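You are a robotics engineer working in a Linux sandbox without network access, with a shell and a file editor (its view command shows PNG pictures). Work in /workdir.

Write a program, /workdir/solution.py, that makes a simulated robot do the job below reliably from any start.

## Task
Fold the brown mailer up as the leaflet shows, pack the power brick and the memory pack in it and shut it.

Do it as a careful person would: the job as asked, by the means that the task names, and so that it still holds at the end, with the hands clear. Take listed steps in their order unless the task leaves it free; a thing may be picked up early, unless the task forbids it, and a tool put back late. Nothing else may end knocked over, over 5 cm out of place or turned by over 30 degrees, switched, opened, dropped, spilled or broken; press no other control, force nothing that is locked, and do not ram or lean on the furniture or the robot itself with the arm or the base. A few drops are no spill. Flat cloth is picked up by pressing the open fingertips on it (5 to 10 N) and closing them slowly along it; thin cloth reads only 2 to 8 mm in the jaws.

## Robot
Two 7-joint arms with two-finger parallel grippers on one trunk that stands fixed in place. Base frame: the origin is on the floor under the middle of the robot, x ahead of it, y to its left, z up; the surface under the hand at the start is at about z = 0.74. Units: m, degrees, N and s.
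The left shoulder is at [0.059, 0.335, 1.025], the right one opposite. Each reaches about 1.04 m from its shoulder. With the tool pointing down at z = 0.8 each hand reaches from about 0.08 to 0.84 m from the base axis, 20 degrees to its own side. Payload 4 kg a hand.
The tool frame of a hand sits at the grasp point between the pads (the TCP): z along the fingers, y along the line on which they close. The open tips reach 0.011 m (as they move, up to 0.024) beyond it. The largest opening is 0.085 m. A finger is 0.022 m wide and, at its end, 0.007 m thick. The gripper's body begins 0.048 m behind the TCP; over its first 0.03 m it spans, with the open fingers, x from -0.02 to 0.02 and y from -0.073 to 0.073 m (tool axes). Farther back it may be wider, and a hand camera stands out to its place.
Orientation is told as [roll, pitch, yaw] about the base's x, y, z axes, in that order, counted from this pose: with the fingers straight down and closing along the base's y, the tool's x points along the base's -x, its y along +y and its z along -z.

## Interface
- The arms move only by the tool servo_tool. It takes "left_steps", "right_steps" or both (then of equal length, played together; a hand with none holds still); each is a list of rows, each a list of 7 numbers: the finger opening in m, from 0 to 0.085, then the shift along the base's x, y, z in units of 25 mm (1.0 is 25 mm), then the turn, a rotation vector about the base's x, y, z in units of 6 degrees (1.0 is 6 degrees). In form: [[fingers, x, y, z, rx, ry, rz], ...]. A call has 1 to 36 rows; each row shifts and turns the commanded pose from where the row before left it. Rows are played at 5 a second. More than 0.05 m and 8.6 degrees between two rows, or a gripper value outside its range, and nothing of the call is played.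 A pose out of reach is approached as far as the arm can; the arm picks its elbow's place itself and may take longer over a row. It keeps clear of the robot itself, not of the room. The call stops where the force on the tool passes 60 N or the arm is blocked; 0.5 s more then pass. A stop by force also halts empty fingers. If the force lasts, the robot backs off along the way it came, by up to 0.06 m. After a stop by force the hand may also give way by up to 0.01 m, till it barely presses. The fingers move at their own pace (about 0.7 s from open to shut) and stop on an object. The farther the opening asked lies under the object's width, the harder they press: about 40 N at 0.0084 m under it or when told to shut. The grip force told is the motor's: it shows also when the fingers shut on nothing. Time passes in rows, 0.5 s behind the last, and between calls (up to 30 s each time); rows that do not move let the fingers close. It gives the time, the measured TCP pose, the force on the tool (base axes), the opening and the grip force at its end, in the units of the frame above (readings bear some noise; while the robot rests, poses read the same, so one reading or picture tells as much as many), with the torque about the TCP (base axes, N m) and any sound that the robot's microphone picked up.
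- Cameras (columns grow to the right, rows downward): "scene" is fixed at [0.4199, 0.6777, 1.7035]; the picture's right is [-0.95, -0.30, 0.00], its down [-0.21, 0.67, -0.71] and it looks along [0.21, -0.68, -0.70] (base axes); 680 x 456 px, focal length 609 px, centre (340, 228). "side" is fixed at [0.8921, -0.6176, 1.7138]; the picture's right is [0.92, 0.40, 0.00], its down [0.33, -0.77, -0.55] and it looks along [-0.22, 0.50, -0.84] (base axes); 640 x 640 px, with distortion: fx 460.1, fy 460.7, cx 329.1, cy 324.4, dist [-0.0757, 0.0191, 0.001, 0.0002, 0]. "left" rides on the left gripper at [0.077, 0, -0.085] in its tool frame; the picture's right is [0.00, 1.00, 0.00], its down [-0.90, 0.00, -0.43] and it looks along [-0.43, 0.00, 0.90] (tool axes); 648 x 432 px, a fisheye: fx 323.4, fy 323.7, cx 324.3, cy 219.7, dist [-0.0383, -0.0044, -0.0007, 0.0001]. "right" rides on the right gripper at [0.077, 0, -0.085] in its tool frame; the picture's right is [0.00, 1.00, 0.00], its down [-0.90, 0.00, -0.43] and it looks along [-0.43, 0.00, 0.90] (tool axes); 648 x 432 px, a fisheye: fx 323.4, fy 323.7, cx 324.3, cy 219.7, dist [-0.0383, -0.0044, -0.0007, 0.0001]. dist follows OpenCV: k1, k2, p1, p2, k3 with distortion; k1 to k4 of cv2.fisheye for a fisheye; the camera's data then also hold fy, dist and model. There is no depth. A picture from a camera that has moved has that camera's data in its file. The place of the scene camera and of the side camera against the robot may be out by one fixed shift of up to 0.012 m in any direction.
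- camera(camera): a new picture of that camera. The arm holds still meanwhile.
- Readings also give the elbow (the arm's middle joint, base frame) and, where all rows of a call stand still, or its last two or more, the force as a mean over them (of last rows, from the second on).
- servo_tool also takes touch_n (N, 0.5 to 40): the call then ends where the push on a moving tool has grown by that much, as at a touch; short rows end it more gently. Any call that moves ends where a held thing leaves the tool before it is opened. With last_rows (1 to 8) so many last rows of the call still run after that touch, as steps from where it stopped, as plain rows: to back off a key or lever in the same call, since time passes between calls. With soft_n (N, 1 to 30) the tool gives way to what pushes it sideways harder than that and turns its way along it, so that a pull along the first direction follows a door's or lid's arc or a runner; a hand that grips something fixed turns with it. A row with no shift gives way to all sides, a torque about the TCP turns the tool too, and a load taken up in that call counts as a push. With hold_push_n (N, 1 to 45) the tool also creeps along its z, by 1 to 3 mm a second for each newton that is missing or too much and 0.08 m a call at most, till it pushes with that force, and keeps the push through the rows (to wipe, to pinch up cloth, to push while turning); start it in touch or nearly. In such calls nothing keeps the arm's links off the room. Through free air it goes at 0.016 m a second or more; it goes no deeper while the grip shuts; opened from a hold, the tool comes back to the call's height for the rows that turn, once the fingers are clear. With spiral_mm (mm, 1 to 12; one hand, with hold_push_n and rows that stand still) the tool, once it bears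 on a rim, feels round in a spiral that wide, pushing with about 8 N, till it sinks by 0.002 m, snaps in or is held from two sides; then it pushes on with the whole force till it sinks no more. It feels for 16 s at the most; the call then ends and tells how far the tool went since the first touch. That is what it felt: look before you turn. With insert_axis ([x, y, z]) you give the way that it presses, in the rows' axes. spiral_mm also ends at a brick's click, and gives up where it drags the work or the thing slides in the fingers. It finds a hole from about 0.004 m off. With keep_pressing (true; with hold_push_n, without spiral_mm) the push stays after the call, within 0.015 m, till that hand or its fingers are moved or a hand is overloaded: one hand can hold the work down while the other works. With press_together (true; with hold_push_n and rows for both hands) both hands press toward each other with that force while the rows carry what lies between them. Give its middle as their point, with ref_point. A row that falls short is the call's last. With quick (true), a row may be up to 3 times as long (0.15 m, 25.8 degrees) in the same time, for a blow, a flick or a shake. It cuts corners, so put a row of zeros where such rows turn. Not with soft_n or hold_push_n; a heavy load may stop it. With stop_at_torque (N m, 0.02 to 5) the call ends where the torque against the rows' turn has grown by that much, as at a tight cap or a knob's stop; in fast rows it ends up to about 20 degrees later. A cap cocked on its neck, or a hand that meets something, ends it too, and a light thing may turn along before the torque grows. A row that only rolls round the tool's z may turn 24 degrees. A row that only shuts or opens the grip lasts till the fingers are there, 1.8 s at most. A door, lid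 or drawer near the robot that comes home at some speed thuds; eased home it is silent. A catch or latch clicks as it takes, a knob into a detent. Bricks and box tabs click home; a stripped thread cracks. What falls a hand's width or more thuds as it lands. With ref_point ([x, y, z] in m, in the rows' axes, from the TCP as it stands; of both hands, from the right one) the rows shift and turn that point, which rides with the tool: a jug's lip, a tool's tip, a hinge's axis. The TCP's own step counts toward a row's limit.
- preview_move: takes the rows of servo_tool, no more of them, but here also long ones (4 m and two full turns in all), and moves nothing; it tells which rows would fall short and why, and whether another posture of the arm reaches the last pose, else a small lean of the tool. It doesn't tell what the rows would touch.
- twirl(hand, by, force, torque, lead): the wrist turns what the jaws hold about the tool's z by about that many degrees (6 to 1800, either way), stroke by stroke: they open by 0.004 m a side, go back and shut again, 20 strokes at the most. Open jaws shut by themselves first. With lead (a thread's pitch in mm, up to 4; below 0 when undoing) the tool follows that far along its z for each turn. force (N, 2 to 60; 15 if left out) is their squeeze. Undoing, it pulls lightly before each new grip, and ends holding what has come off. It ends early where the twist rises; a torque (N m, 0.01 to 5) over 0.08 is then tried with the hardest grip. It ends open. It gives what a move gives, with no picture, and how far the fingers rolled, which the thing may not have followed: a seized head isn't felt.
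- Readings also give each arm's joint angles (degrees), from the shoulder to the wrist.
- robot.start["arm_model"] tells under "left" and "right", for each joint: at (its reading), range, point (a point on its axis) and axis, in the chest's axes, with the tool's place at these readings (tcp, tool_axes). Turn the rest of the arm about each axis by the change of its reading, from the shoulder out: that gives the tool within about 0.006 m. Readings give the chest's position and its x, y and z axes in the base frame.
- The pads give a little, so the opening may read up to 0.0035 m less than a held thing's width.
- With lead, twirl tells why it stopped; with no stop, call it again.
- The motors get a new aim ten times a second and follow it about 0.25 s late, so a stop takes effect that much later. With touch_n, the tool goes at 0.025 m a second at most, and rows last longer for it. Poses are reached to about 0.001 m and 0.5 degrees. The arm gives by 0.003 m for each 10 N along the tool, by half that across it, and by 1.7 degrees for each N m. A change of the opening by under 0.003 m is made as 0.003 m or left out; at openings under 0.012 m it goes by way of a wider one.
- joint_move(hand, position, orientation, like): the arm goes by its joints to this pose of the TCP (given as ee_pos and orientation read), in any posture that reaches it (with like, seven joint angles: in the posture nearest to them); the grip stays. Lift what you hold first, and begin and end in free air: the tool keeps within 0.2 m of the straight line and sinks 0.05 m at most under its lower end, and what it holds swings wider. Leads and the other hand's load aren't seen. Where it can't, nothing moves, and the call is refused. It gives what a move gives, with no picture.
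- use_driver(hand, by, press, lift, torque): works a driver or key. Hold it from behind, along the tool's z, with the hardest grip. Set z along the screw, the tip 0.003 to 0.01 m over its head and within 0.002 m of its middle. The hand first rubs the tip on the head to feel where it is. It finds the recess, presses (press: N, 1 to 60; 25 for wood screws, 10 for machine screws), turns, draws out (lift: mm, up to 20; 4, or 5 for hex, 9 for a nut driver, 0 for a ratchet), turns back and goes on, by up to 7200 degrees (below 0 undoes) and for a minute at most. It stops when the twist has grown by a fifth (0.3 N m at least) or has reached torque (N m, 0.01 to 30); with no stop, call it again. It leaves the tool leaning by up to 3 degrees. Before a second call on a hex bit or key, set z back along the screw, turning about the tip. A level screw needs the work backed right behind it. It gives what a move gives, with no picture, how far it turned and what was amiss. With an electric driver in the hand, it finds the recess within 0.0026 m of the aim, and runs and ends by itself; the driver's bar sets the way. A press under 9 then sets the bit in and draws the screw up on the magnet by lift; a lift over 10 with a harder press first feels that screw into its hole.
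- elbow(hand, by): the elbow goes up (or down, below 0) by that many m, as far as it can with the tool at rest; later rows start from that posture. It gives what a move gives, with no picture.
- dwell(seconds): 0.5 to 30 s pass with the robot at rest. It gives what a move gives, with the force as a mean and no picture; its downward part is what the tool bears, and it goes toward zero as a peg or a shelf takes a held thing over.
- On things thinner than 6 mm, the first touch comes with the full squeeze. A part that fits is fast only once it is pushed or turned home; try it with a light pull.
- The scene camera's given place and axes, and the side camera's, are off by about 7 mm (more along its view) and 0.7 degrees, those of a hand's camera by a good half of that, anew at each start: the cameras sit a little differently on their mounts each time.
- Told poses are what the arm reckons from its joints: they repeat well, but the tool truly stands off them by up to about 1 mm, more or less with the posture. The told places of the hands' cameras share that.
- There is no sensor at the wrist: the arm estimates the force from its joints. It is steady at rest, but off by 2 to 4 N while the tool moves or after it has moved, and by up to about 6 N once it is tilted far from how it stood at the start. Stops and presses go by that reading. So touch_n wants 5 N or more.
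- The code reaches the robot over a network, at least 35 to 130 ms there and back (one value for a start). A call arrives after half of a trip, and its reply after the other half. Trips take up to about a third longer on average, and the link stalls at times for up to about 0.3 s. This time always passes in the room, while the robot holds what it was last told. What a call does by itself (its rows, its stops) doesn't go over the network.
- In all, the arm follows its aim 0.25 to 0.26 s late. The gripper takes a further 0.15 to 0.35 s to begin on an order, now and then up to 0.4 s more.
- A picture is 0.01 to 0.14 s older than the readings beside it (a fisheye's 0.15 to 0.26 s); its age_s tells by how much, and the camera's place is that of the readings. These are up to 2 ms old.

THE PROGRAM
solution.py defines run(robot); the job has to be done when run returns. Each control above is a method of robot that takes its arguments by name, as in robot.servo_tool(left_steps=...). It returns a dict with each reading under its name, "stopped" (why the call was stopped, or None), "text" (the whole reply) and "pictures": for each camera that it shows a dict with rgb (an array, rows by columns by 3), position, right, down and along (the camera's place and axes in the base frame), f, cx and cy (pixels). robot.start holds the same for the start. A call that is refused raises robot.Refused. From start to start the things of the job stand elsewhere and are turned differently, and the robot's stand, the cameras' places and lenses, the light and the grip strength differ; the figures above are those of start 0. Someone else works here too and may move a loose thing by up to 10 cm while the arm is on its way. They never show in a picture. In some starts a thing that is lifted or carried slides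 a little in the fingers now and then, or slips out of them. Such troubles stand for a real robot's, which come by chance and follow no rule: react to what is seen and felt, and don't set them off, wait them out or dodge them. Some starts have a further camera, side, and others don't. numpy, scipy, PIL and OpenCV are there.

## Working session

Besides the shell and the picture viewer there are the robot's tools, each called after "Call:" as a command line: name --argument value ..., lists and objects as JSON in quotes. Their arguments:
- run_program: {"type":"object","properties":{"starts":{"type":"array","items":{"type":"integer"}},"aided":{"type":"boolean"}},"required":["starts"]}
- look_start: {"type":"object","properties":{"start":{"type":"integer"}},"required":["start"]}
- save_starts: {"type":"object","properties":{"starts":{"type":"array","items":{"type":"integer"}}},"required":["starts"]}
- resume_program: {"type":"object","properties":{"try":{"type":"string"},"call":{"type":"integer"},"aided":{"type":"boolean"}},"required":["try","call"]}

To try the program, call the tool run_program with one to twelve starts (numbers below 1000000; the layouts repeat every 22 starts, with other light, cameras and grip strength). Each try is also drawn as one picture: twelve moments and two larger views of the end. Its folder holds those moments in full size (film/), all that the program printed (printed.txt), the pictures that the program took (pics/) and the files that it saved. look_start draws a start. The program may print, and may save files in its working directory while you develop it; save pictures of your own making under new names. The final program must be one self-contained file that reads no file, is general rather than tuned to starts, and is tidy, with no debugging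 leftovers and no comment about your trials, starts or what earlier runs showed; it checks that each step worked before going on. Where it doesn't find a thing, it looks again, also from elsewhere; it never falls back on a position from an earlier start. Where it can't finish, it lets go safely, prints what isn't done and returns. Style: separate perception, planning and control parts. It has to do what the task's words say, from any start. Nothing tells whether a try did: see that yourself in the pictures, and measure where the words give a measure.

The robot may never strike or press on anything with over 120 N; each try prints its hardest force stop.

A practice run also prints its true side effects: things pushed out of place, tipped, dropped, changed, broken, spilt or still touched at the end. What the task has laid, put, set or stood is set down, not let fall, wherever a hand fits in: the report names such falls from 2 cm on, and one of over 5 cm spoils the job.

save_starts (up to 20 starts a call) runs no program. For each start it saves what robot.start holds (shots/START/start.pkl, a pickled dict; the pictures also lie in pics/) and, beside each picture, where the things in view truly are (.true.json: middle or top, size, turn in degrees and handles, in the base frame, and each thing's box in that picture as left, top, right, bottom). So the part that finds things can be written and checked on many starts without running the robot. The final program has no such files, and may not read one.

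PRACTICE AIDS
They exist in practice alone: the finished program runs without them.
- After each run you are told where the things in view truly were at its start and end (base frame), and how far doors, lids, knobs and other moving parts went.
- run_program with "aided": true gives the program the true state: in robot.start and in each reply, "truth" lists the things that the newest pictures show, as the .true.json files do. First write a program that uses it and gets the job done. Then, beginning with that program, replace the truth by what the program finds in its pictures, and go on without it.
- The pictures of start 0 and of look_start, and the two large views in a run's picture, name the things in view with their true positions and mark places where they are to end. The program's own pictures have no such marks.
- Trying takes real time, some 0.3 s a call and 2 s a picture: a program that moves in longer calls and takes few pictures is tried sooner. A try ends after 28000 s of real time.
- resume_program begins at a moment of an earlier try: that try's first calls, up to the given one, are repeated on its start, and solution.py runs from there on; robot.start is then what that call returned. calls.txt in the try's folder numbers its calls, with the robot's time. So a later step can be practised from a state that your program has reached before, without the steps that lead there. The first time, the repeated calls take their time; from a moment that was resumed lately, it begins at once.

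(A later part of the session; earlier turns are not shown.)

```bash
cd /workdir && cat parts/2_planning.py
```

```text
# ======================================================================================
# Planning: steps and postures
# ======================================================================================

class Move(NamedTuple):
    """Lead one hand, or both in step, through poses."""

    paths: dict
    stride: float = 40.0
    settle: int = 0
    turn: float = 7.5
    travel: bool = False
    about: float = None


class Press(NamedTuple):
    """Set the shut fingers on the card and leave them pressing."""

    hand: str
    pose: Pose


class Release(NamedTuple):
    """End a Press and lift the hand."""

    hand: str
    height: float


class Gripped(NamedTuple):
    """Check that the jaws stand about this wide."""

    hand: str
    least: float
    most: float


class Wait(NamedTuple):
    seconds: float


class Look(NamedTuple):
    """Check with this hand's camera that the mailer is still where the plan has it."""

    hand: str


def move(hand, *poses, **pace):
    return Move({hand: list(poses)}, **pace)


def travel(hand, *poses, settle=1, about=None):
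    """A move through free air; the wrist unwinds to within half a turn of the heading `about`."""
    return Move({hand: list(poses)}, settle=settle, travel=True, about=about)


def tilt_and_heading(attitude):
    back = -attitude[:, 2]
    lean, toward = np.degrees(np.arccos(np.clip(back[2], -1, 1))), bearing(back)
    tilt = np.array([-sin(toward) * lean, cos(toward) * lean, 0])
    return np.r_[tilt[:2], bearing((rotation(tilt).T @ attitude)[:, 0])]


def attitude_from(tilt_x, tilt_y, heading):
    return rotation([tilt_x, tilt_y, 0]) @ rotation(UP * (heading + 180)) @ TOOL_DOWN


def rows_of(step, poses, headings):
    """The pose of each moving hand in every row of a Move; `headings` count whole turns too."""
    rows = {hand: [] for hand in step.paths}
    poses, headings = dict(poses), dict(headings)
    for goals in zip(*step.paths.values()):
        legs, count = {}, 1
        for hand, goal in zip(step.paths, goals):
            start, end = tilt_and_heading(poses[hand].attitude), tilt_and_heading(goal.attitude)
            about = 40 * SIDE[hand] if step.about is None else step.about
            start[2] = wrap(start[2], headings[hand])
            end[2] = wrap(end[2], about if step.travel else start[2])
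            legs[hand] = (poses[hand].point, start, goal, end)
            count = max(count, np.linalg.norm(goal.point - poses[hand].point) / step.stride,
                        np.linalg.norm(end - start) / step.turn)
            poses[hand], headings[hand] = goal, end[2]
        for hand, (point, start, goal, end) in legs.items():
            for part in np.linspace(0, 1, int(np.ceil(count - 1e-6)) + 1)[1:]:
                rows[hand].append(Pose(point + (goal.point - point) * part,
                                       attitude_from(*start + (end - start) * part), goal.opening))
    return rows, headings


def route(steps, hand, pose, heading):
    """All poses that one hand passes in a plan."""
    passed = [pose]
    for step in steps:
        if isinstance(step, Move) and hand in step.paths:
            alone = step._replace(paths={hand: step.paths[hand]}, stride=40.0, turn=7.5)
            rows, headings = rows_of(alone, {hand: passed[-1]}, {hand: heading})
            passed += rows[hand]
            heading = headings[hand]
        elif isinstance(step, Release) and step.hand == hand:
            passed.append(passed[-1].raised(step.height))
    return passed


USUAL_POSTURE = [-18, 17, -24, 97, 7, 68, -8]
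STAND_POST = np.array([-60.0, 0.0])
GOOD_MARGIN = 40.0


def posture_margins(arm, hand, postures, poses, table):
    """How much room, in mm or its like, the arm keeps if it runs the poses from each posture."""
    margin = np.full(len(postures), np.inf)
    for pose in poses:
        postures, miss, joints = arm.follow(postures, pose)
        elbow, wrist = joints[:, 3], joints[:, 5]
        links = np.concatenate([np.linspace(joints[:, 1], elbow, 5), np.linspace(elbow, wrist, 5)])
        margin = np.minimum.reduce([
            margin,
            100 - 40 * miss,
            4 * np.minimum(postures - arm.limits[:, 0], arm.limits[:, 1] - postures).min(1),
            45 + 1.5 * np.abs(postures[:, 5]),
            links[:, :, 1].min(0) - table.right - 55,
            700 - elbow[:, 1],
            -SIDE[hand] * elbow[:, 1] - 70,
            elbow[:, 2] - TABLE_TOP - 200,
            np.linalg.norm(links[:, :, :2] - STAND_POST, axis=2).min(0) - 90,
        ])
    return margin


def choose_posture(arm, hand, present, poses, table):
    """The posture to start from (None: the present one will do) and the margin it keeps."""
    postures = np.vstack([[present], arm.swivels(USUAL_POSTURE, poses[0])])
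    margins = posture_margins(arm, hand, postures, poses, table)
    if margins[0] >= min(GOOD_MARGIN, margins.max() - 10):
        return None, margins[0]
    best = np.argmax(np.minimum(margins, 2 * GOOD_MARGIN)
                     - 0.1 * np.abs(postures - present).max(1))
    return postures[best], margins[best]


# ======================================================================================
# Planning: views
# ======================================================================================

def camera_at(x, y, height, heading, lean, toward):
    attitude = BASE.attitude(heading, lean, toward)
    return Pose(BASE.point([x, y, height]) - attitude @ CAMERA_PLACE, attitude)


def middle_of(mailer):
    corners = np.vstack(list(mailer.outlines().values()))
    return (corners.min(0) + corners.max(0))[:2] / 2


def watch_pose(hand, middle, lean=22):
    """Where a hand waits between steps: out of the way, with its camera on the mailer."""
    x, y = np.clip(middle, (470, -10), (590, 80))
    return camera_at(x - 20, y - 230 * SIDE[hand], 400, 0, lean, 180)


def way_out(hand, pose, mailer):
    """Poses that take a low hand clear of the standing lid, on its way to where it waits."""
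    if mailer is None or pose.point[2] > TABLE_TOP + 320:
        return []
    x, y, z = mailer.frame.local(pose.point)
    if mailer.angle("back") > 20 and abs(wrap(mailer.frame.yaw + 90)) < 45:
        x = SIDE[hand] * max(SIDE[hand] * x, 230)
    return [pose._replace(point=mailer.frame.point((x, y, max(z, 190))))]


def search_poses(hand):
    """Views of the far and outer parts of the table."""
    return [camera_at(640, -300 * SIDE[hand], 420, 0, 38, 180)]


def calibration_poses(hand, middle):
    """Views of the flat blank from round about, which show how the camera sits on the hand."""
    (x, y), side = np.clip(middle, (450, -100), (620, 150)), SIDE[hand]
    return [camera_at(x, y - 70 * side, 380, 90 * side, 15, -90 * side),
            camera_at(x - 130, y - 70 * side, 340, 170 * side, 0, 0),
            camera_at(x - 20, y - 170 * side, 320, -80 * side, 0, 0)]


# ======================================================================================
# Planning: sliding the flat blank between two fingertips
# ======================================================================================

BLANK_MIDDLE = np.array([0.0, 60.0, 0.0])
SIDE_NOOK, LID_NOOK = np.array([158.2, 63.0]), np.array([87.0, 249.0])
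NOOK_PAIRS = [((SIDE_NOOK, (side, 1)), (SIDE_NOOK, (-side, -1))) for side in (1, -1)] + [
    ((LID_NOOK, (side, 1)), (SIDE_NOOK, (-side, -1))) for side in (1, -1)]


def overhang_frame(table):
    """The front wall stands out over the table's edge, so that a finger gets under it."""
    return Frame(table.front + 92, 40, -90)


def sideways_frame(table):
    """The lid points to the left, where the left hand gets under it."""
    return Frame(table.front + 180, 0, 0)


def work_frame(table):
    return Frame(min(max(550, table.front + 100), table.back - 220),
                 max(40, table.right + 660), -90)


def nook_pose(hand, frame, nook, heading=0, play=0, z=0):
    """Shut fingers in an inward corner of the blank's outline; far out, they lean over it."""
    corner, signs = nook
    place, inward = (*(corner + play) * signs, z), -np.array([*signs, 0])
    reach = np.linalg.norm((frame.point(place) - SHOULDER[hand])[:2])
    attitude = frame.attitude(heading, np.interp(reach, (630, 760), (0, 26)), bearing(inward))
    to_corner = np.sign(frame.vector(inward) @ attitude) * (11, 7, 0)
    return frame.tip(place, attitude).shifted(-attitude @ to_corner)


def slide_frame(start, goal, detour, shift_part, turn_part):
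    """Part of the way, with the blank's middle bowed away from the robot by up to `detour`."""
    first, last = start.point(BLANK_MIDDLE), goal.point(BLANK_MIDDLE)
    turned = Frame(0, 0, start.toward(goal, turn_part).yaw)
    x, y, _ = first + (last - first) * shift_part - turned.vector(BLANK_MIDDLE)
    return Frame(x + detour * sin(180 * shift_part), y, turned.yaw)


def nooks_usable(frame, nooks, table):
    poses = [nook_pose(hand, frame, nooks[hand]) for hand in HANDS]
    left, right = (pose.point for pose in poses)
    reach = [np.linalg.norm(wrist_from_shoulder(*pair)) for pair in zip(HANDS, poses)]
    return (left[1] - right[1] > 100 and 290 < min(reach) and max(reach) < 695
            and min(left[0], right[0]) > table.front + 4 and right[1] > table.right + 130)


def plan_slide(start, goal, table):
    for detour in (0, 35, 70, 110):
        strokes = fewest_strokes(start, goal, detour, table)
        if strokes:
            return strokes
    raise Trouble("the blank is out of reach")


def fewest_strokes(start, goal, detour, table, cells=12):
    """The strokes from `start` to `goal`, each as (nooks, frames on the way); None if none do.

    The search runs on a grid of how much of the shift and of the turn is done.
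    """
    choices = [dict(zip(HANDS, pair[::order])) for pair in NOOK_PAIRS for order in (1, -1)]
    outline = np.vstack([panel.outline for panel in PANELS.values()])
    outline = np.c_[outline, np.zeros(len(outline))]
    deepest = max(table.back - 20, start.point(outline)[:, 0].max() + 3)
    parts = np.linspace(0, 1, cells + 1)
    frames = [[slide_frame(start, goal, detour, a, b) for b in parts] for a in parts]
    clear = np.array([[frame.point(outline)[:, 0].max() < deepest for frame in row] for row in frames])
    usable = [clear & [[nooks_usable(frame, nooks, table) for frame in row] for row in frames]
              for nooks in choices]
    best = {(0, 0): (0.0, [])}
    nodes = list(np.ndindex(cells + 1, cells + 1))
    for node in nodes:
        for index, nooks in enumerate(choices):
            if node not in best or not usable[index][node]:
                continue
            precise = all(corner is SIDE_NOOK for corner, _ in nooks.values())
            cost = best[node][0] + (1.0 if precise else 1.2)
            for end in nodes:
                if end[0] < node[0] or end[1] < node[1] or cost >= best.get(end, (np.inf,))[0]:
                    continue
                line = np.linspace(node, end, cells + 1)
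                if usable[index][tuple(np.rint(line).astype(int).T)].all():
                    best[end] = (cost, best[node][1] + [(nooks, line / cells)])
    if (cells, cells) not in best:
        return None
    return [(nooks, [slide_frame(start, goal, detour, *part) for part in line])
            for nooks, line in best[cells, cells][1]]


def plan_stroke(nooks, frames):
    halfway = frames[len(frames) // 2]
    headings = {}
    for hand, nook in nooks.items():
        easy = bearing(wrist_from_shoulder(hand, nook_pose(hand, halfway, nook)))
        headings[hand] = 90 * round((easy - 30 * SIDE[hand] - halfway.yaw) / 90)

    def both(*places):
        return {hand: [nook_pose(hand, frame, nook, headings[hand], play, z)
                       for frame, play, z in places] for hand, nook in nooks.items()}

    first, last, low = frames[0], frames[-1], -1.2
    return [Move(both((first, 8, 130), (first, 8, 8)), settle=1, travel=True),
            Move(both((first, 8, low), (first, 1.2, low)), stride=5),
            Move(both(*[(frame, 1.2, low) for frame in frames[1:]]), stride=12, turn=3, settle=1),
            Move(both((last, 6, low), (last, 6, 40), (last, 6, 130)), stride=25)]


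# ======================================================================================
# Planning: folds
# ======================================================================================

def hold_down(mailer, hand, x, y, attitude, z=None, above=130):
    """Steps that pin the mailer to the table; by default on a panel that lies flat."""
    if z is None:
        z = 3 + 11 * abs(attitude[2, 0]) + 7 * abs(attitude[2, 1])
    pose = mailer.frame.tip((x, y, z), attitude)
    return [travel(hand, pose.raised(above), pose.raised(12)), Press(hand, pose)]


def against(frame, attitude, point, normal, depth=0):
    """Shut fingers touching a face from outside, with their end or with its last `depth` mm."""
    corners = [(x, y, -z) for x in (-11, 11) for y in (-7, 7) for z in (0, depth)]
    standoff = -(np.array(corners) @ attitude.T @ frame.vector(normal)).min()
    return frame.tip(point + normal * standoff, attitude)


def scheduled(table, angle):
    """The row of a table for an angle between those in its first column."""
    columns = np.array(table, float).T
    return [np.interp(angle, columns[0], column) for column in columns[1:]]


def plan_front_wall(mailer):
    """The right finger lifts the overhanging wall and folds it well past upright."""
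    frame, x = mailer.frame, 28

    def lifting(angle):
        lean = np.interp(angle, (30, 90), (35, 45))
        attitude = frame.attitude(270, lean)
        if angle < 90 - lean:
            point = on_panel("front", {"front": angle}, x, -129.4, -1.4)
            point = point + 22 * np.array([0, sin(lean), -cos(lean)])
        else:
            radius = np.interp(angle, (50, 100), (46, 50))
            point = on_panel("front", {"front": angle}, x, -61.4 - radius, -1.4)
        return frame.tip(point, attitude, edge=-11)

    below = lifting(-6)
    outside = below.shifted(frame.vector([0, -22, 0]))
    return [*hold_down(mailer, "left", -26, 30, frame.attitude(180, 15)), Look("right"),
            travel("right", outside.raised(150), outside.raised(50), outside),
            move("right", *map(lifting, np.linspace(-6, 139, 22)), stride=10), Wait(5),
            move("right", *map(lifting, np.linspace(139, 62, 9)), stride=15),
            move("right", lifting(62).backed(40).raised(70)), Release("left", 130)]


def wall_grip(mailer, hand, radius=42, opening=0.0, lift=0.0, tilt=0.0, pivot=245):
    """Jaws astride the front wall; `tilt` tips the mailer up about a line `pivot` to its side."""
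    frame, angle = mailer.frame, mailer.angle("front")
    tipping = rotation(frame.vector([0, -tilt, 0]))
    edge = frame.point([-pivot * np.sign(tilt), 0, 0])
    point = frame.point(on_panel("front", mailer.angles, 0, -61.4 - radius))
    attitude = frame.attitude(outward(hand), 90 - angle, 270)
    return Pose(edge + tipping @ (point - edge) + lift * UP, tipping @ attitude, opening)


def take_wall(mailer, hand):
    return [travel(hand, wall_grip(mailer, hand, 200, 45), wall_grip(mailer, hand, 125, 45)),
            move(hand, wall_grip(mailer, hand, opening=45), stride=20),
            move(hand, wall_grip(mailer, hand), settle=4), Gripped(hand, 1, 7)]


def leave_wall(mailer, hand):
    return [move(hand, wall_grip(mailer, hand), stride=10, turn=3),
            move(hand, wall_grip(mailer, hand, opening=45), settle=3),
            move(hand, wall_grip(mailer, hand, 125, 45))]


def plan_carry(mailer, goal):
    """Slide and turn the mailer by its front wall."""
    way = [mailer.at(mailer.frame.toward(goal, part)) for part in np.linspace(0, 1, 7)]
    return [*take_wall(mailer, "right"),
            move("right", *[wall_grip(on_way, "right", lift=1.5) for on_way in way],
                 stride=20, turn=5, settle=1),
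            *leave_wall(way[-1], "right"), move("right", wall_grip(way[-1], "right", 200, 45))]


SCOOP_LEAN = 55
SCOOP_HEIGHT = 1.5 + 22 * sin(SCOOP_LEAN)


def plan_back_wall(mailer):
    """The right hand tips the lid up, the left finger gets under the flap and swings it over."""
    frame = mailer.frame
    attitude = frame.attitude(270, SCOOP_LEAN, 90)

    def scoop(y, z):
        return frame.tip((40, y, z), attitude, edge=11)

    def swinging(angle):
        x, y, depth = scheduled([(5, 40, 289, 26), (50, -40, 275, 36)], angle)
        return against(frame, attitude, *outer_face("flap", {"back": angle}, x, y), depth)

    tipped = wall_grip(mailer, "right", lift=2, tilt=15)
    return [*take_wall(mailer, "right"), move("right", tipped, turn=5),
            travel("left", scoop(345, 170), scoop(345, 60)),
            move("left", scoop(340, SCOOP_HEIGHT), scoop(289, SCOOP_HEIGHT), stride=20),
            *leave_wall(mailer, "right"),
            *hold_down(mailer, "right", -142, -20, frame.attitude(180, 48), above=90),
            move("left", *map(swinging, np.linspace(8, 146, 20)), stride=30), Wait(5),
            move("left", *map(swinging, np.linspace(146, 62, 11)), stride=35),
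            move("left", swinging(62).backed(70)), Release("right", 130)]


EAR_ATTITUDES = {
    "back": [(0, 180, 54, 4), (45, 180, 54, 0), (90, 180, 50, -5), (120, 180, 30, -35),
             (150, 180, 30, -60)],
    "front": [(0, 90, 36, -14), (45, 80, 38, -5), (90, 65, 38, 0), (120, 55, 25, 0),
              (150, 70, 8, 0)],
}


EAR_SQUARE = 72


def plan_ears(mailer, hand, overfold=150):
    """One finger sweeps the ears on its side inward, far enough for them to rest square."""
    frame, side, other = mailer.frame, SIDE[hand], OTHER[hand]
    steps = [*hold_down(mailer, other, -55 * side, -5, frame.attitude(outward(other), 18)),
             Look(hand)]
    for wall, end in (("back", 1), ("front", -1)):
        ear = f"{hand} {wall} ear"
        if mailer.angle(ear) >= EAR_SQUARE:
            continue

        def sweeping(angle, gap=0):
            y = end * (61.4 + np.interp(angle, (0, 90), (15, 18)))
            point, normal = outer_face(ear, {**mailer.angles, ear: angle}, 145 * side, y)
            heading, lean, toward = scheduled(EAR_ATTITUDES[wall], angle)
            attitude = frame.attitude(outward(hand, heading), lean, outward(hand, toward))
            return against(frame, attitude, point + gap * normal, normal)

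        behind = sweeping(0, 20)
        steps += [travel(hand, behind.shifted(frame.vector([50 * side, 0, 75])),
                         behind.shifted(frame.vector([30 * side, 0, 20])), behind),
                  move(hand, *map(sweeping, np.linspace(0, overfold, 17)), stride=12), Wait(4),
                  move(hand, *map(sweeping, np.linspace(overfold, 70, 9)), stride=15),
                  move(hand, sweeping(70).backed(100))]
    return steps + [Release(other, 130)]


def plan_outer_wall(mailer, hand):
    """The other hand tips this side up, and a finger gets under it and raises it."""
    frame, side, other = mailer.frame, SIDE[hand], OTHER[hand]
    attitude = frame.attitude(outward(other), SCOOP_LEAN, outward(hand))
    pivot = 103 if mailer.angle(f"{other} outer") > 20 else 245

    def scoop(x, z):
        return frame.tip((side * x, 0, z), attitude, edge=11)

    def raising(angle):
        x, depth = scheduled([(7, 224, 26), (50, 215, 36)], angle)
        face = outer_face(f"{hand} inner", {f"{hand} outer": angle}, side * x, 0)
        return against(frame, attitude, *face, depth)

    tipped = wall_grip(mailer, other, lift=2, tilt=side * np.degrees(55 / (245 + pivot)),
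                       pivot=pivot)
    return [*take_wall(mailer, other), move(other, tipped, turn=5),
            travel(hand, scoop(285, 120), scoop(275, 60)),
            move(hand, scoop(270, SCOOP_HEIGHT), scoop(224, SCOOP_HEIGHT), stride=20),
            *leave_wall(mailer, other),
            *hold_down(mailer, other, 10 * side, -5, frame.attitude(outward(other), 8), above=120),
            move(hand, *map(raising, np.linspace(10, 92, 13)), stride=25), Wait(4),
            move(hand, *map(raising, np.linspace(92, 36, 7)), stride=30),
            move(hand, raising(36).backed(60)), Release(other, 130)]


def plan_brace(mailer, hand):
    """Two fingertips land on the ears of one side and draw front and back wall upright."""
    frame = mailer.frame

    def on_ears(front, back, depth):
        rear = on_panel("back", {"back": back}, 0, 126.4, 31.0)[1:]
        fore = on_panel("front", {"front": front}, 0, -121.2, 42.5)[1:]
        y, z = (rear + fore) / 2
        attitude = frame.attitude(outward(hand), bearing(rear - fore), 270)
        opening = min(85, np.linalg.norm(rear - fore) - 14)
        return frame.tip((102 * SIDE[hand], y, z - depth), attitude, opening)

    start = (mailer.angle("front"), mailer.angle("back"))
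    return [travel(hand, on_ears(*start, -50), settle=4), travel(hand, on_ears(*start, -6)),
            move(hand, on_ears(*start, 9), stride=6, settle=2),
            *[move(hand, on_ears(*walls, 9), settle=1)
              for walls in np.linspace(start, (92, 90), 9)[1:]]]


def plan_inner_wall(mailer, hand):
    """Open jaws roll the inner wall over the ears and pinch it home; a press seats its tabs."""
    frame, side, other = mailer.frame, SIDE[hand], OTHER[hand]

    def jaws(x, z, opening, lean=0.0):
        """The inner finger's gripping edge at (x, z)."""
        middle = (side * (x + opening / 2 * cos(lean)), -8, z - opening / 2 * sin(lean))
        return frame.tip(middle, frame.attitude(270, lean, outward(hand)), opening)

    def knuckling(x, z, lean):
        """The back of the inner finger at (x, z)."""
        return jaws(x + 7 * cos(lean), z - 7 * sin(lean), 56, lean)

    def raising(angle):
        """While the wall lies flatter than the finger, its free edge bears on the finger."""
        slope = max(angle, 68)
        return knuckling(103.3 + 142 * cos(angle) - 20 * cos(slope) + 1.4 * sin(angle),
                         1.4 + 142 * sin(angle) - 20 * sin(slope) - 1.4 * cos(angle), 22)

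    def tipping(angle):
        radius = np.interp(angle, (0, 90), (52, 50))
        return knuckling(103.3 - radius * sin(angle) + 1.4 * cos(angle),
                         69.4 + radius * cos(angle) + 1.4 * sin(angle),
                         np.interp(angle, (0, 75), (22, 6)))

    def lowering(angle, radius):
        x = 96.4 - radius * cos(angle) - 1.4 * sin(angle)
        z = 68.4 - radius * sin(angle) + 1.4 * cos(angle)
        opening = min(56, np.interp(angle, (0, 60), (114, 105.5)) - x)
        return jaws(x, z, opening, np.interp(angle, (0, 50), (6, 0)))

    def pinching(opening):
        return jaws(104.7 - max(opening, 10), 13, max(opening, 10)).opened(opening)

    def seating(z):
        return frame.tip((97 * side, -8, z), frame.attitude(270))

    start = min(60, mailer.angle(f"{hand} outer") - 5)
    first = raising(start)
    steps = [*hold_down(mailer, other, -58 * side, -8, frame.attitude(outward(other), 7)),
             Look(hand),
             travel(hand, first.shifted(frame.vector([30 * side, 0, 80])),
                    first.shifted(frame.vector([15 * side, 0, 5]))),
             move(hand, *map(raising, np.linspace(start, 90, 6)),
                  *map(tipping, range(15, 76, 15)), stride=12, settle=1)]
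    if min(mailer.angle("front"), mailer.angle("back")) < 86:
        steps += [Release(other, 100), *plan_brace(mailer, other)]
    downward = ((12, 40), (24, 41), (36, 43), (48, 46), (56, 50), (62, 55), (68, 59))
    return steps + [
        move(hand, tipping(90), *[lowering(*place) for place in downward[:-1]], stride=6),
        move(hand, lowering(*downward[-1]), stride=6, settle=1),
        move(hand, *[pinching(opening) for opening in np.repeat((26, 21, 16, 11, 0), 2)], settle=3),
        move(hand, pinching(0).opened(30), settle=4), move(hand, pinching(0).opened(30).backed(85)),
        travel(hand, seating(90), settle=3), travel(hand, seating(76)),
        move(hand, seating(62), seating(56), stride=5, settle=3), move(hand, seating(130)),
        Release(other, 130)]


WING_ATTITUDES = [(0, 90, 35, 10), (45, 60, 35, -10), (90, 10, 35, -40), (130, -20, 38, -65),
                  (165, -20, 42, -80)]


def plan_wing(mailer, hand):
    """One finger sweeps a wing of the standing lid inward, far enough for it to rest square."""
    frame, side, other = mailer.frame, SIDE[hand], OTHER[hand]
    wing = f"{hand} wing"
    overfold = 163 if mailer.angle(wing) < 70 else 167

    def sweeping(angle, gap=0):
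        x = side * (92.2 + np.interp(angle, (90, 165), (42, 46)))
        point, normal = outer_face(wing, {**mailer.angles, wing: angle}, x, 181.5)
        heading, lean, toward = scheduled(WING_ATTITUDES, angle)
        attitude = frame.attitude(outward(hand, heading), lean, outward(hand, toward))
        return against(frame, attitude, point + gap * normal, normal, 14)

    start = max(0, min(60, mailer.angle(wing) - 20))
    behind = sweeping(start, 15)
    holding = frame.attitude(outward(other), 20, outward(other, -25))
    return [*hold_down(mailer, other, -55 * side, -63, holding, z=69.4, above=90), Look(hand),
            travel(hand, behind.shifted(frame.vector([80 * side, 0, 50])),
                   behind.shifted(frame.vector([40 * side, 0, 0])), behind),
            move(hand, *map(sweeping, np.linspace(start, overfold, 17)), stride=12), Wait(4),
            move(hand, *map(sweeping, np.linspace(overfold, 72, 9)), stride=15),
            move(hand, sweeping(72).backed(100)), Release(other, 100)]


def hold_side_wall(mailer):
    attitude = mailer.frame.attitude(180, 24)
    return [*hold_down(mailer, "left", -109.6, -15, attitude, z=68.5, above=70), Look("right")]


def plan_flap(mailer):
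    """A fingertip on the flap's free edge buckles it forward while the lid stays up."""
    frame, lid = mailer.frame, mailer.angle("lid")

    def on_edge(lean_of_lid, angle, z):
        angles = {**mailer.angles, "lid": lid + lean_of_lid, "flap": angle}
        point = on_panel("flap", angles, 15, 310.5, np.interp(angle, (12, 45), (1.4, -1.4)))
        attitude = frame.attitude(270, np.interp(angle, (0, 108), (12, 18)))
        return frame.tip(point + z * UP, attitude, edge=np.interp(angle, (0, 108), (0, -1)))

    start = mailer.angle("flap")
    buckling = [(5, 4, -4), (3, 12, -8), (2, 18, -11), (1, 26, -12), (0, 40, -7), (0, 55, -3),
                (0, 70, -2), (0, 85, -2), (0, 97, -2), (0, 108, -2)]
    if start > 12:
        buckling = [(0, angle, -3) for angle in np.linspace(start, 108, 9)]
    over = on_edge(0, start, 22)
    return [*hold_side_wall(mailer),
            travel("right", over.shifted(frame.vector([115, -70, 8])), over, on_edge(0, start, 8)),
            move("right", on_edge(0, start, -3), stride=4, settle=1),
            move("right", *[on_edge(*place) for place in buckling], stride=4), Wait(3),
            move("right", *[on_edge(0, angle, 1) for angle in np.linspace(108, 52, 6)], stride=10),
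            move("right", on_edge(0, 52, 1).backed(40)), Release("left", 100)]


def plan_lid(mailer, opening=50, radius=37):
    """The front finger keeps the flap tucked while the rear one brings the lid down."""
    frame = mailer.frame

    def across(lean):
        return np.array([0, cos(lean), sin(lean)])

    def front_finger_at(point, lean):
        return frame.tip(point + across(lean) * opening / 2, frame.attitude(0, lean, 270), opening)

    def on_flap(lid, flap, gap=0):
        lean = np.interp(lid, (10, 68), (8, 25))
        point, normal = outer_face("flap", {"back": 90, "lid": lid, "flap": flap}, 0, 249 + radius)
        return front_finger_at(point + normal * (gap + max(0, 7 * across(lean) @ normal)), lean)

    def on_lid(y, z, lean):
        return front_finger_at([0, y, z] - opening * across(lean), lean)

    lid, flap = mailer.angle("lid") + mailer.angle("back") - 90, mailer.angle("flap") - 5
    above = on_flap(lid, flap, 25)
    return [*hold_side_wall(mailer),
            travel("right", above.shifted(frame.vector([115, -50, 25])),
                   above.shifted(frame.vector([0, -25, 15])), above, on_flap(lid, flap, 6)),
            move("right", *[on_flap(lid, angle) for angle in np.linspace(flap, 105, 5)],
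                 *[on_flap(angle, 111) for angle in np.linspace(min(lid + 6, 55), 63, 9)],
                 on_flap(68, 108), stride=6, settle=1),
            move("right", on_lid(-18, 96, 22), on_lid(-30, 93, 16), on_lid(-34, 82, 12),
                 on_lid(-36, 66, 8), stride=6), Wait(4),
            move("right", on_lid(-36, 90, 8), on_lid(-36, 190, 8), stride=20), Release("left", 100)]
```

```bash
cd /workdir && cat parts/3_items.py parts/4_control.py
```

```text
# ======================================================================================
# Planning: the things to be packed
# ======================================================================================

class FreeRoom:
    """Distances on the table top from a set of outlines."""

    CELL, CORNER, SHAPE = 5.0, np.array([0.0, -900.0]), (260, 360)

    def __init__(self, outlines):
        free = np.ones(self.SHAPE, np.uint8)
        for outline in outlines:
            cv2.fillPoly(free, [np.rint(self.cells(outline)[:, ::-1]).astype(np.int32)], 0)
        self.distances = self.CELL * ndimage.distance_transform_edt(free)

    def cells(self, points):
        return (np.asarray(points)[:, :2] - self.CORNER) / self.CELL

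    def at(self, points):
        return ndimage.map_coordinates(self.distances, self.cells(points).T, order=1, mode="nearest")

    def around(self, item):
        corners = item.corners()
        return self.at(np.linspace(corners, np.roll(corners, 1, 0), 8).reshape(-1, 3)).min()


def folding_ground(slide_frames, table):
    """Outlines of all that the mailer and the low hands will pass over."""
    edge, sideways, work = overhang_frame(table), sideways_frame(table), work_frame(table)
    parts = np.linspace(0, 1, 9)
    places = [Mailer(frame, {}) for frame in slide_frames]
    places += [Mailer(edge.toward(sideways, part), {"front": 70}) for part in parts]
    places += [Mailer(sideways.toward(work, part), {"front": 70, "back": 60}) for part in parts]
    return [outline for mailer in places for outline in mailer.outlines().values()] + [
        sideways.point([(-15, 280, 0), (95, 280, 0), (95, 500, 0), (-15, 500, 0)]),
        work.point([(-450, -55, 0), (450, -55, 0), (450, 55, 0), (-450, 55, 0)])]


def hand_for(item):
    return "left" if item.frame.y > 40 else "right"


def azimuth(hand, frame):
    return bearing(frame.origin - SHOULDER[hand])


def parking_place(item, room, table):
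    """The nearest free place, with the item turned so that it is easily taken for packing."""
    hand = hand_for(item)
    spots = np.mgrid[table.front + 70:table.back - 60:10,
                     table.right + 150:table.left - 75:10].reshape(2, -1).T
    reach = np.linalg.norm(spots - SHOULDER[hand][:2], axis=1)
    cost = (np.linalg.norm(spots - item.frame.origin[:2], axis=1)
            + 40 * np.maximum(0, 80 - room.at(spots))
            + 3 * np.maximum(0, np.abs(reach - 520) - 140))
    spot = Frame(*spots[np.argmin(cost)], 0)
    place = Frame(spot.x, spot.y, azimuth(hand, spot) + 135 * SIDE[hand])
    if room.around(item.at(place)) < 10:
        raise Trouble(f"there is no room to lay the {item.name} aside")
    return place


def item_grip(item, heading, lean, support=0.0):
    """Jaws shut across the item; the wrist leans along it, to the camera's side if positive."""
    height = support + 4.6 + 11 * sin(abs(lean))
    pose = item.frame.tip((0, 0, height), item.frame.attitude(heading, lean), item.width)
    return pose.opened(item.width - 9)


def pick_up(item, hand, grip, lift):
    wide = grip.opened(80)
    return [travel(hand, wide.raised(230), wide.raised(110), settle=2,
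                   about=azimuth(hand, item.frame)), Look(hand),
            move(hand, wide, stride=25), move(hand, grip, settle=4),
            Gripped(hand, item.width - 5, item.width + 5), move(hand, grip.raised(lift), stride=25)]


def set_down(item, hand, grip, play):
    loose = grip.opened(item.width + play)
    return [move(hand, grip.raised(10), stride=20), move(hand, grip, stride=5, settle=1),
            move(hand, loose, settle=4), move(hand, loose.backed(130), stride=25)]


def plan_parking(item, place, heading, lean, flip):
    hand = hand_for(item)
    grip = item_grip(item.at(place), flip, lean)
    return [*pick_up(item, hand, item_grip(item, heading, lean), 40),
            travel(hand, grip.raised(40), about=azimuth(hand, place)),
            *set_down(item, hand, grip, 25)]


def plan_drawing_near(item, lean):
    """A fingertip behind an item that lies too far away to be gripped pulls it closer."""
    hand = hand_for(item)
    frame = Frame(item.frame.x, item.frame.y, azimuth(hand, item.frame))
    behind = frame.local(item.corners())[:, 0].max() + 8 + item.height * sin(lean) / cos(lean)
    attitude = frame.attitude(90 * SIDE[hand], lean, 180)

    def at(x, z):
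        return frame.tip((x, 0, z), attitude)

    return [travel(hand, at(behind - 120, 200), at(behind - 60, 110), settle=2), Look(hand),
            move(hand, at(behind, 50), at(behind, 9), stride=20),
            move(hand, at(behind - 150, 9), stride=10),
            move(hand, at(behind - 140, 9), at(behind - 140, 130))]


def plan_packing(item, mailer, x, heading, lean):
    """Lay the item in the box `x` from its middle, coming in sideways under the lid's wings."""
    hand, frame = hand_for(item), mailer.frame
    place = Frame(*frame.point((x, 4, 0))[:2], frame.yaw)
    grip = item_grip(item.at(place), 270, lean, CARD)
    taken = item_grip(item, heading, lean)
    here = frame.local(item.frame.origin)
    beside = taken.shifted(frame.vector([SIDE[hand] * max(0, 300 - abs(here[0])), 0, 0]))
    lift = 40 if abs(here[0]) > 300 else 110

    def over(sideways, forward, z):
        return grip.shifted(frame.vector([sideways, -forward, z]))

    return [*pick_up(item, hand, taken, lift), move(hand, beside.raised(lift)),
            travel(hand, over(300 * SIDE[hand] - x, 40, lift), over(230 * SIDE[hand] - x, 40, 100),
                   over(0, 40, 100), over(0, 4, 72)),
            *set_down(item, hand, grip, 7)]


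def plan_nudge(item, mailer, x):
    """A finger shifts an item in the box toward the right wall, to `x`."""
    frame, hand = mailer.frame, "right"
    start = frame.local(item.corners())[:, 0].min() - 16

    def at(x, y, z):
        return frame.tip((x, y, z), frame.attitude(270, 12))

    end = x - item.width / 2 - 7
    return [travel(hand, at(230, -40, 150), at(start, -30, 130), at(start, 4, 80)),
            move(hand, at(start, 4, 10), stride=25), move(hand, at(end, 4, 10), stride=10),
            move(hand, at(end - 5, 4, 10), at(end - 5, -30, 130))]


# ======================================================================================
# Control
# ======================================================================================

HOLDING_FORCE = 25.0
MOST_ROWS = 36


class Arms:
    """Plays steps on the robot and keeps track of where each hand is told to be."""

    def __init__(self, robot):
        self.robot, self.reading = robot, robot.start
        chest = np.array(robot.start["chest position"]), np.array(robot.start["chest axes"])
        self.models = {hand: Arm(robot.start["arm_model"][hand], *chest) for hand in HANDS}
        self.aims = {hand: self.measured(hand) for hand in HANDS}
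        self.grips, self.preloads, self.sounds = {}, {}, ""

    def measured(self, hand):
        turn = Rotation.from_euler("xyz", self.reading[f"{hand}_orientation"], degrees=True)
        return Pose(1000 * np.array(self.reading[f"{hand}_ee_pos"]), turn.as_matrix() @ TOOL_DOWN,
                    1000 * self.reading[f"{hand}_gripper_width"])

    def force(self, hand):
        return np.array(self.reading[f"{hand}_contact_force"])

    def posture(self, hand):
        return np.array(self.reading[f"{hand}_joint angles"])

    def heading(self, hand):
        """The hand's heading, with the whole turns that its wrist has made."""
        aim = self.aims[hand]
        wound = bearing(wrist_from_shoulder(hand, aim)) + SIDE[hand] * self.posture(hand)[6]
        return wrap(tilt_and_heading(aim.attitude)[2], wound)

    def anchor(self, hand):
        """Count further moves from where the hand really is."""
        self.aims[hand] = self.measured(hand).opened(self.aims[hand].opening)

    def picture(self, camera):
        return self.robot.camera(camera=camera)["pictures"][camera]

    def play(self, step):
        if isinstance(step, Move):
            self.move(step)
        elif isinstance(step, Press):
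            self.press(*step)
        elif isinstance(step, Release):
            self.release(*step)
        elif isinstance(step, Gripped):
            self.grips[step.hand] = step
            self.check_grips()
        else:
            self.reading = self.robot.dwell(seconds=step.seconds)

    def move(self, step, interruptions=12):
        rows, _ = rows_of(step, self.aims, {hand: self.heading(hand) for hand in HANDS})
        count = len(next(iter(rows.values())))
        rows = {hand: poses + poses[-1:] * step.settle for hand, poses in rows.items()}
        for first in range(0, count + step.settle, MOST_ROWS):
            played = self.servo({hand: poses[first:first + MOST_ROWS] for hand, poses in rows.items()})
            if played is not None:
                if not interruptions:
                    raise Trouble("the move keeps being cut short")
                rest = {hand: poses[min(first + played, count - 1):count] for hand, poses in rows.items()}
                self.move(step._replace(paths=rest, travel=False), interruptions - 1)
                break
        for hand in rows if step.travel else ():
            self.anchor(hand)

    def servo(self, rows):
        """Play one call; if it ends early but may go on, tell how many rows are done."""
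        steps = {}
        for hand, poses in rows.items():
            steps[f"{hand}_steps"] = [
                [float(np.clip(pose.opening, 0, 85)) / 1000,
                 *((pose.point - last.point) / 25).tolist(),
                 *(rotation_between(last.attitude, pose.attitude) / 6).tolist()]
                for last, pose in zip([self.aims[hand]] + poses, poses)]
            if poses[-1].opening != self.aims[hand].opening:
                self.grips.pop(hand, None)
        self.reading = self.robot.servo_tool(**steps)
        self.aims.update({hand: poses[-1] for hand, poses in rows.items()})
        text, stopped = self.reading["text"], self.reading["stopped"]
        self.sounds += str(self.reading.get("heard", ""))
        shortfalls = [1000 * float(metres) for metres in re.findall(r"short by ([\d.]+) m", text)]
        for hand in HANDS if stopped else rows if shortfalls else ():
            self.anchor(hand)
        self.check_grips()
        if max(shortfalls, default=0) > 6:
            raise Trouble("a pose is out of reach")
        if not stopped:
            return None
        if "held thing left" not in stopped:
            raise Trouble(stopped)
        for hand, preload in self.preloads.items():
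            self.move(move(hand, self.aims[hand].shifted(preload), stride=8, settle=1))
        row = re.search(r"stopped in row (\d+)", text)
        return int(row.group(1)) - 1 if row else len(next(iter(rows.values())))

    def check_grips(self):
        for hand, least, most in list(self.grips.values()):
            if not least <= self.measured(hand).opening <= most:
                del self.grips[hand]
                raise Trouble(f"the {hand} hand does not hold what it should")

    def press(self, hand, pose):
        idle, aim = self.force(hand), pose.raised(-8)
        self.move(move(hand, aim, stride=6, settle=2))
        for _ in range(2):
            push = self.force(hand) - idle
            aim = aim.shifted(np.r_[push[:2] / 2, (push[2] - HOLDING_FORCE) / 1.6])
            self.move(move(hand, aim, stride=5, settle=2))
            if abs(self.measured(hand).point[2] - pose.point[2]) > 8:
                raise Trouble(f"the {hand} hand did not land on the card")
        self.preloads[hand] = aim.point - self.measured(hand).point

    def release(self, hand, height):
        self.preloads.pop(hand, None)
        pose = self.measured(hand).opened(self.aims[hand].opening)
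        self.move(move(hand, pose.raised(3), pose.raised(20), stride=10))
        self.move(move(hand, pose.raised(height), stride=30))

    def take_posture(self, hand, posture):
        aim = self.aims[hand]
        angles = Rotation.from_matrix(aim.attitude @ TOOL_DOWN).as_euler("xyz", degrees=True)
        self.reading = self.robot.joint_move(
            hand=hand, position=(aim.point / 1000).tolist(), orientation=angles.tolist(),
            like=np.asarray(posture, float).tolist())
        self.anchor(hand)

    def withdraw(self):
        """Let go of whatever is held and draw both hands back, the holding one last."""
        holding, self.grips, self.preloads = list(self.preloads), {}, {}
        for hand in sorted(HANDS, key=holding.__contains__):
            pose = self.measured(hand)
            if pose.point[2] < TABLE_TOP + 290:
                gripping = pose.opening > self.aims[hand].opening + 1.5
                pose = pose.opened(pose.opening + 12 * gripping)
                self.move(move(hand, pose, settle=3))
                self.move(move(hand, pose.backed(90), stride=20))
```

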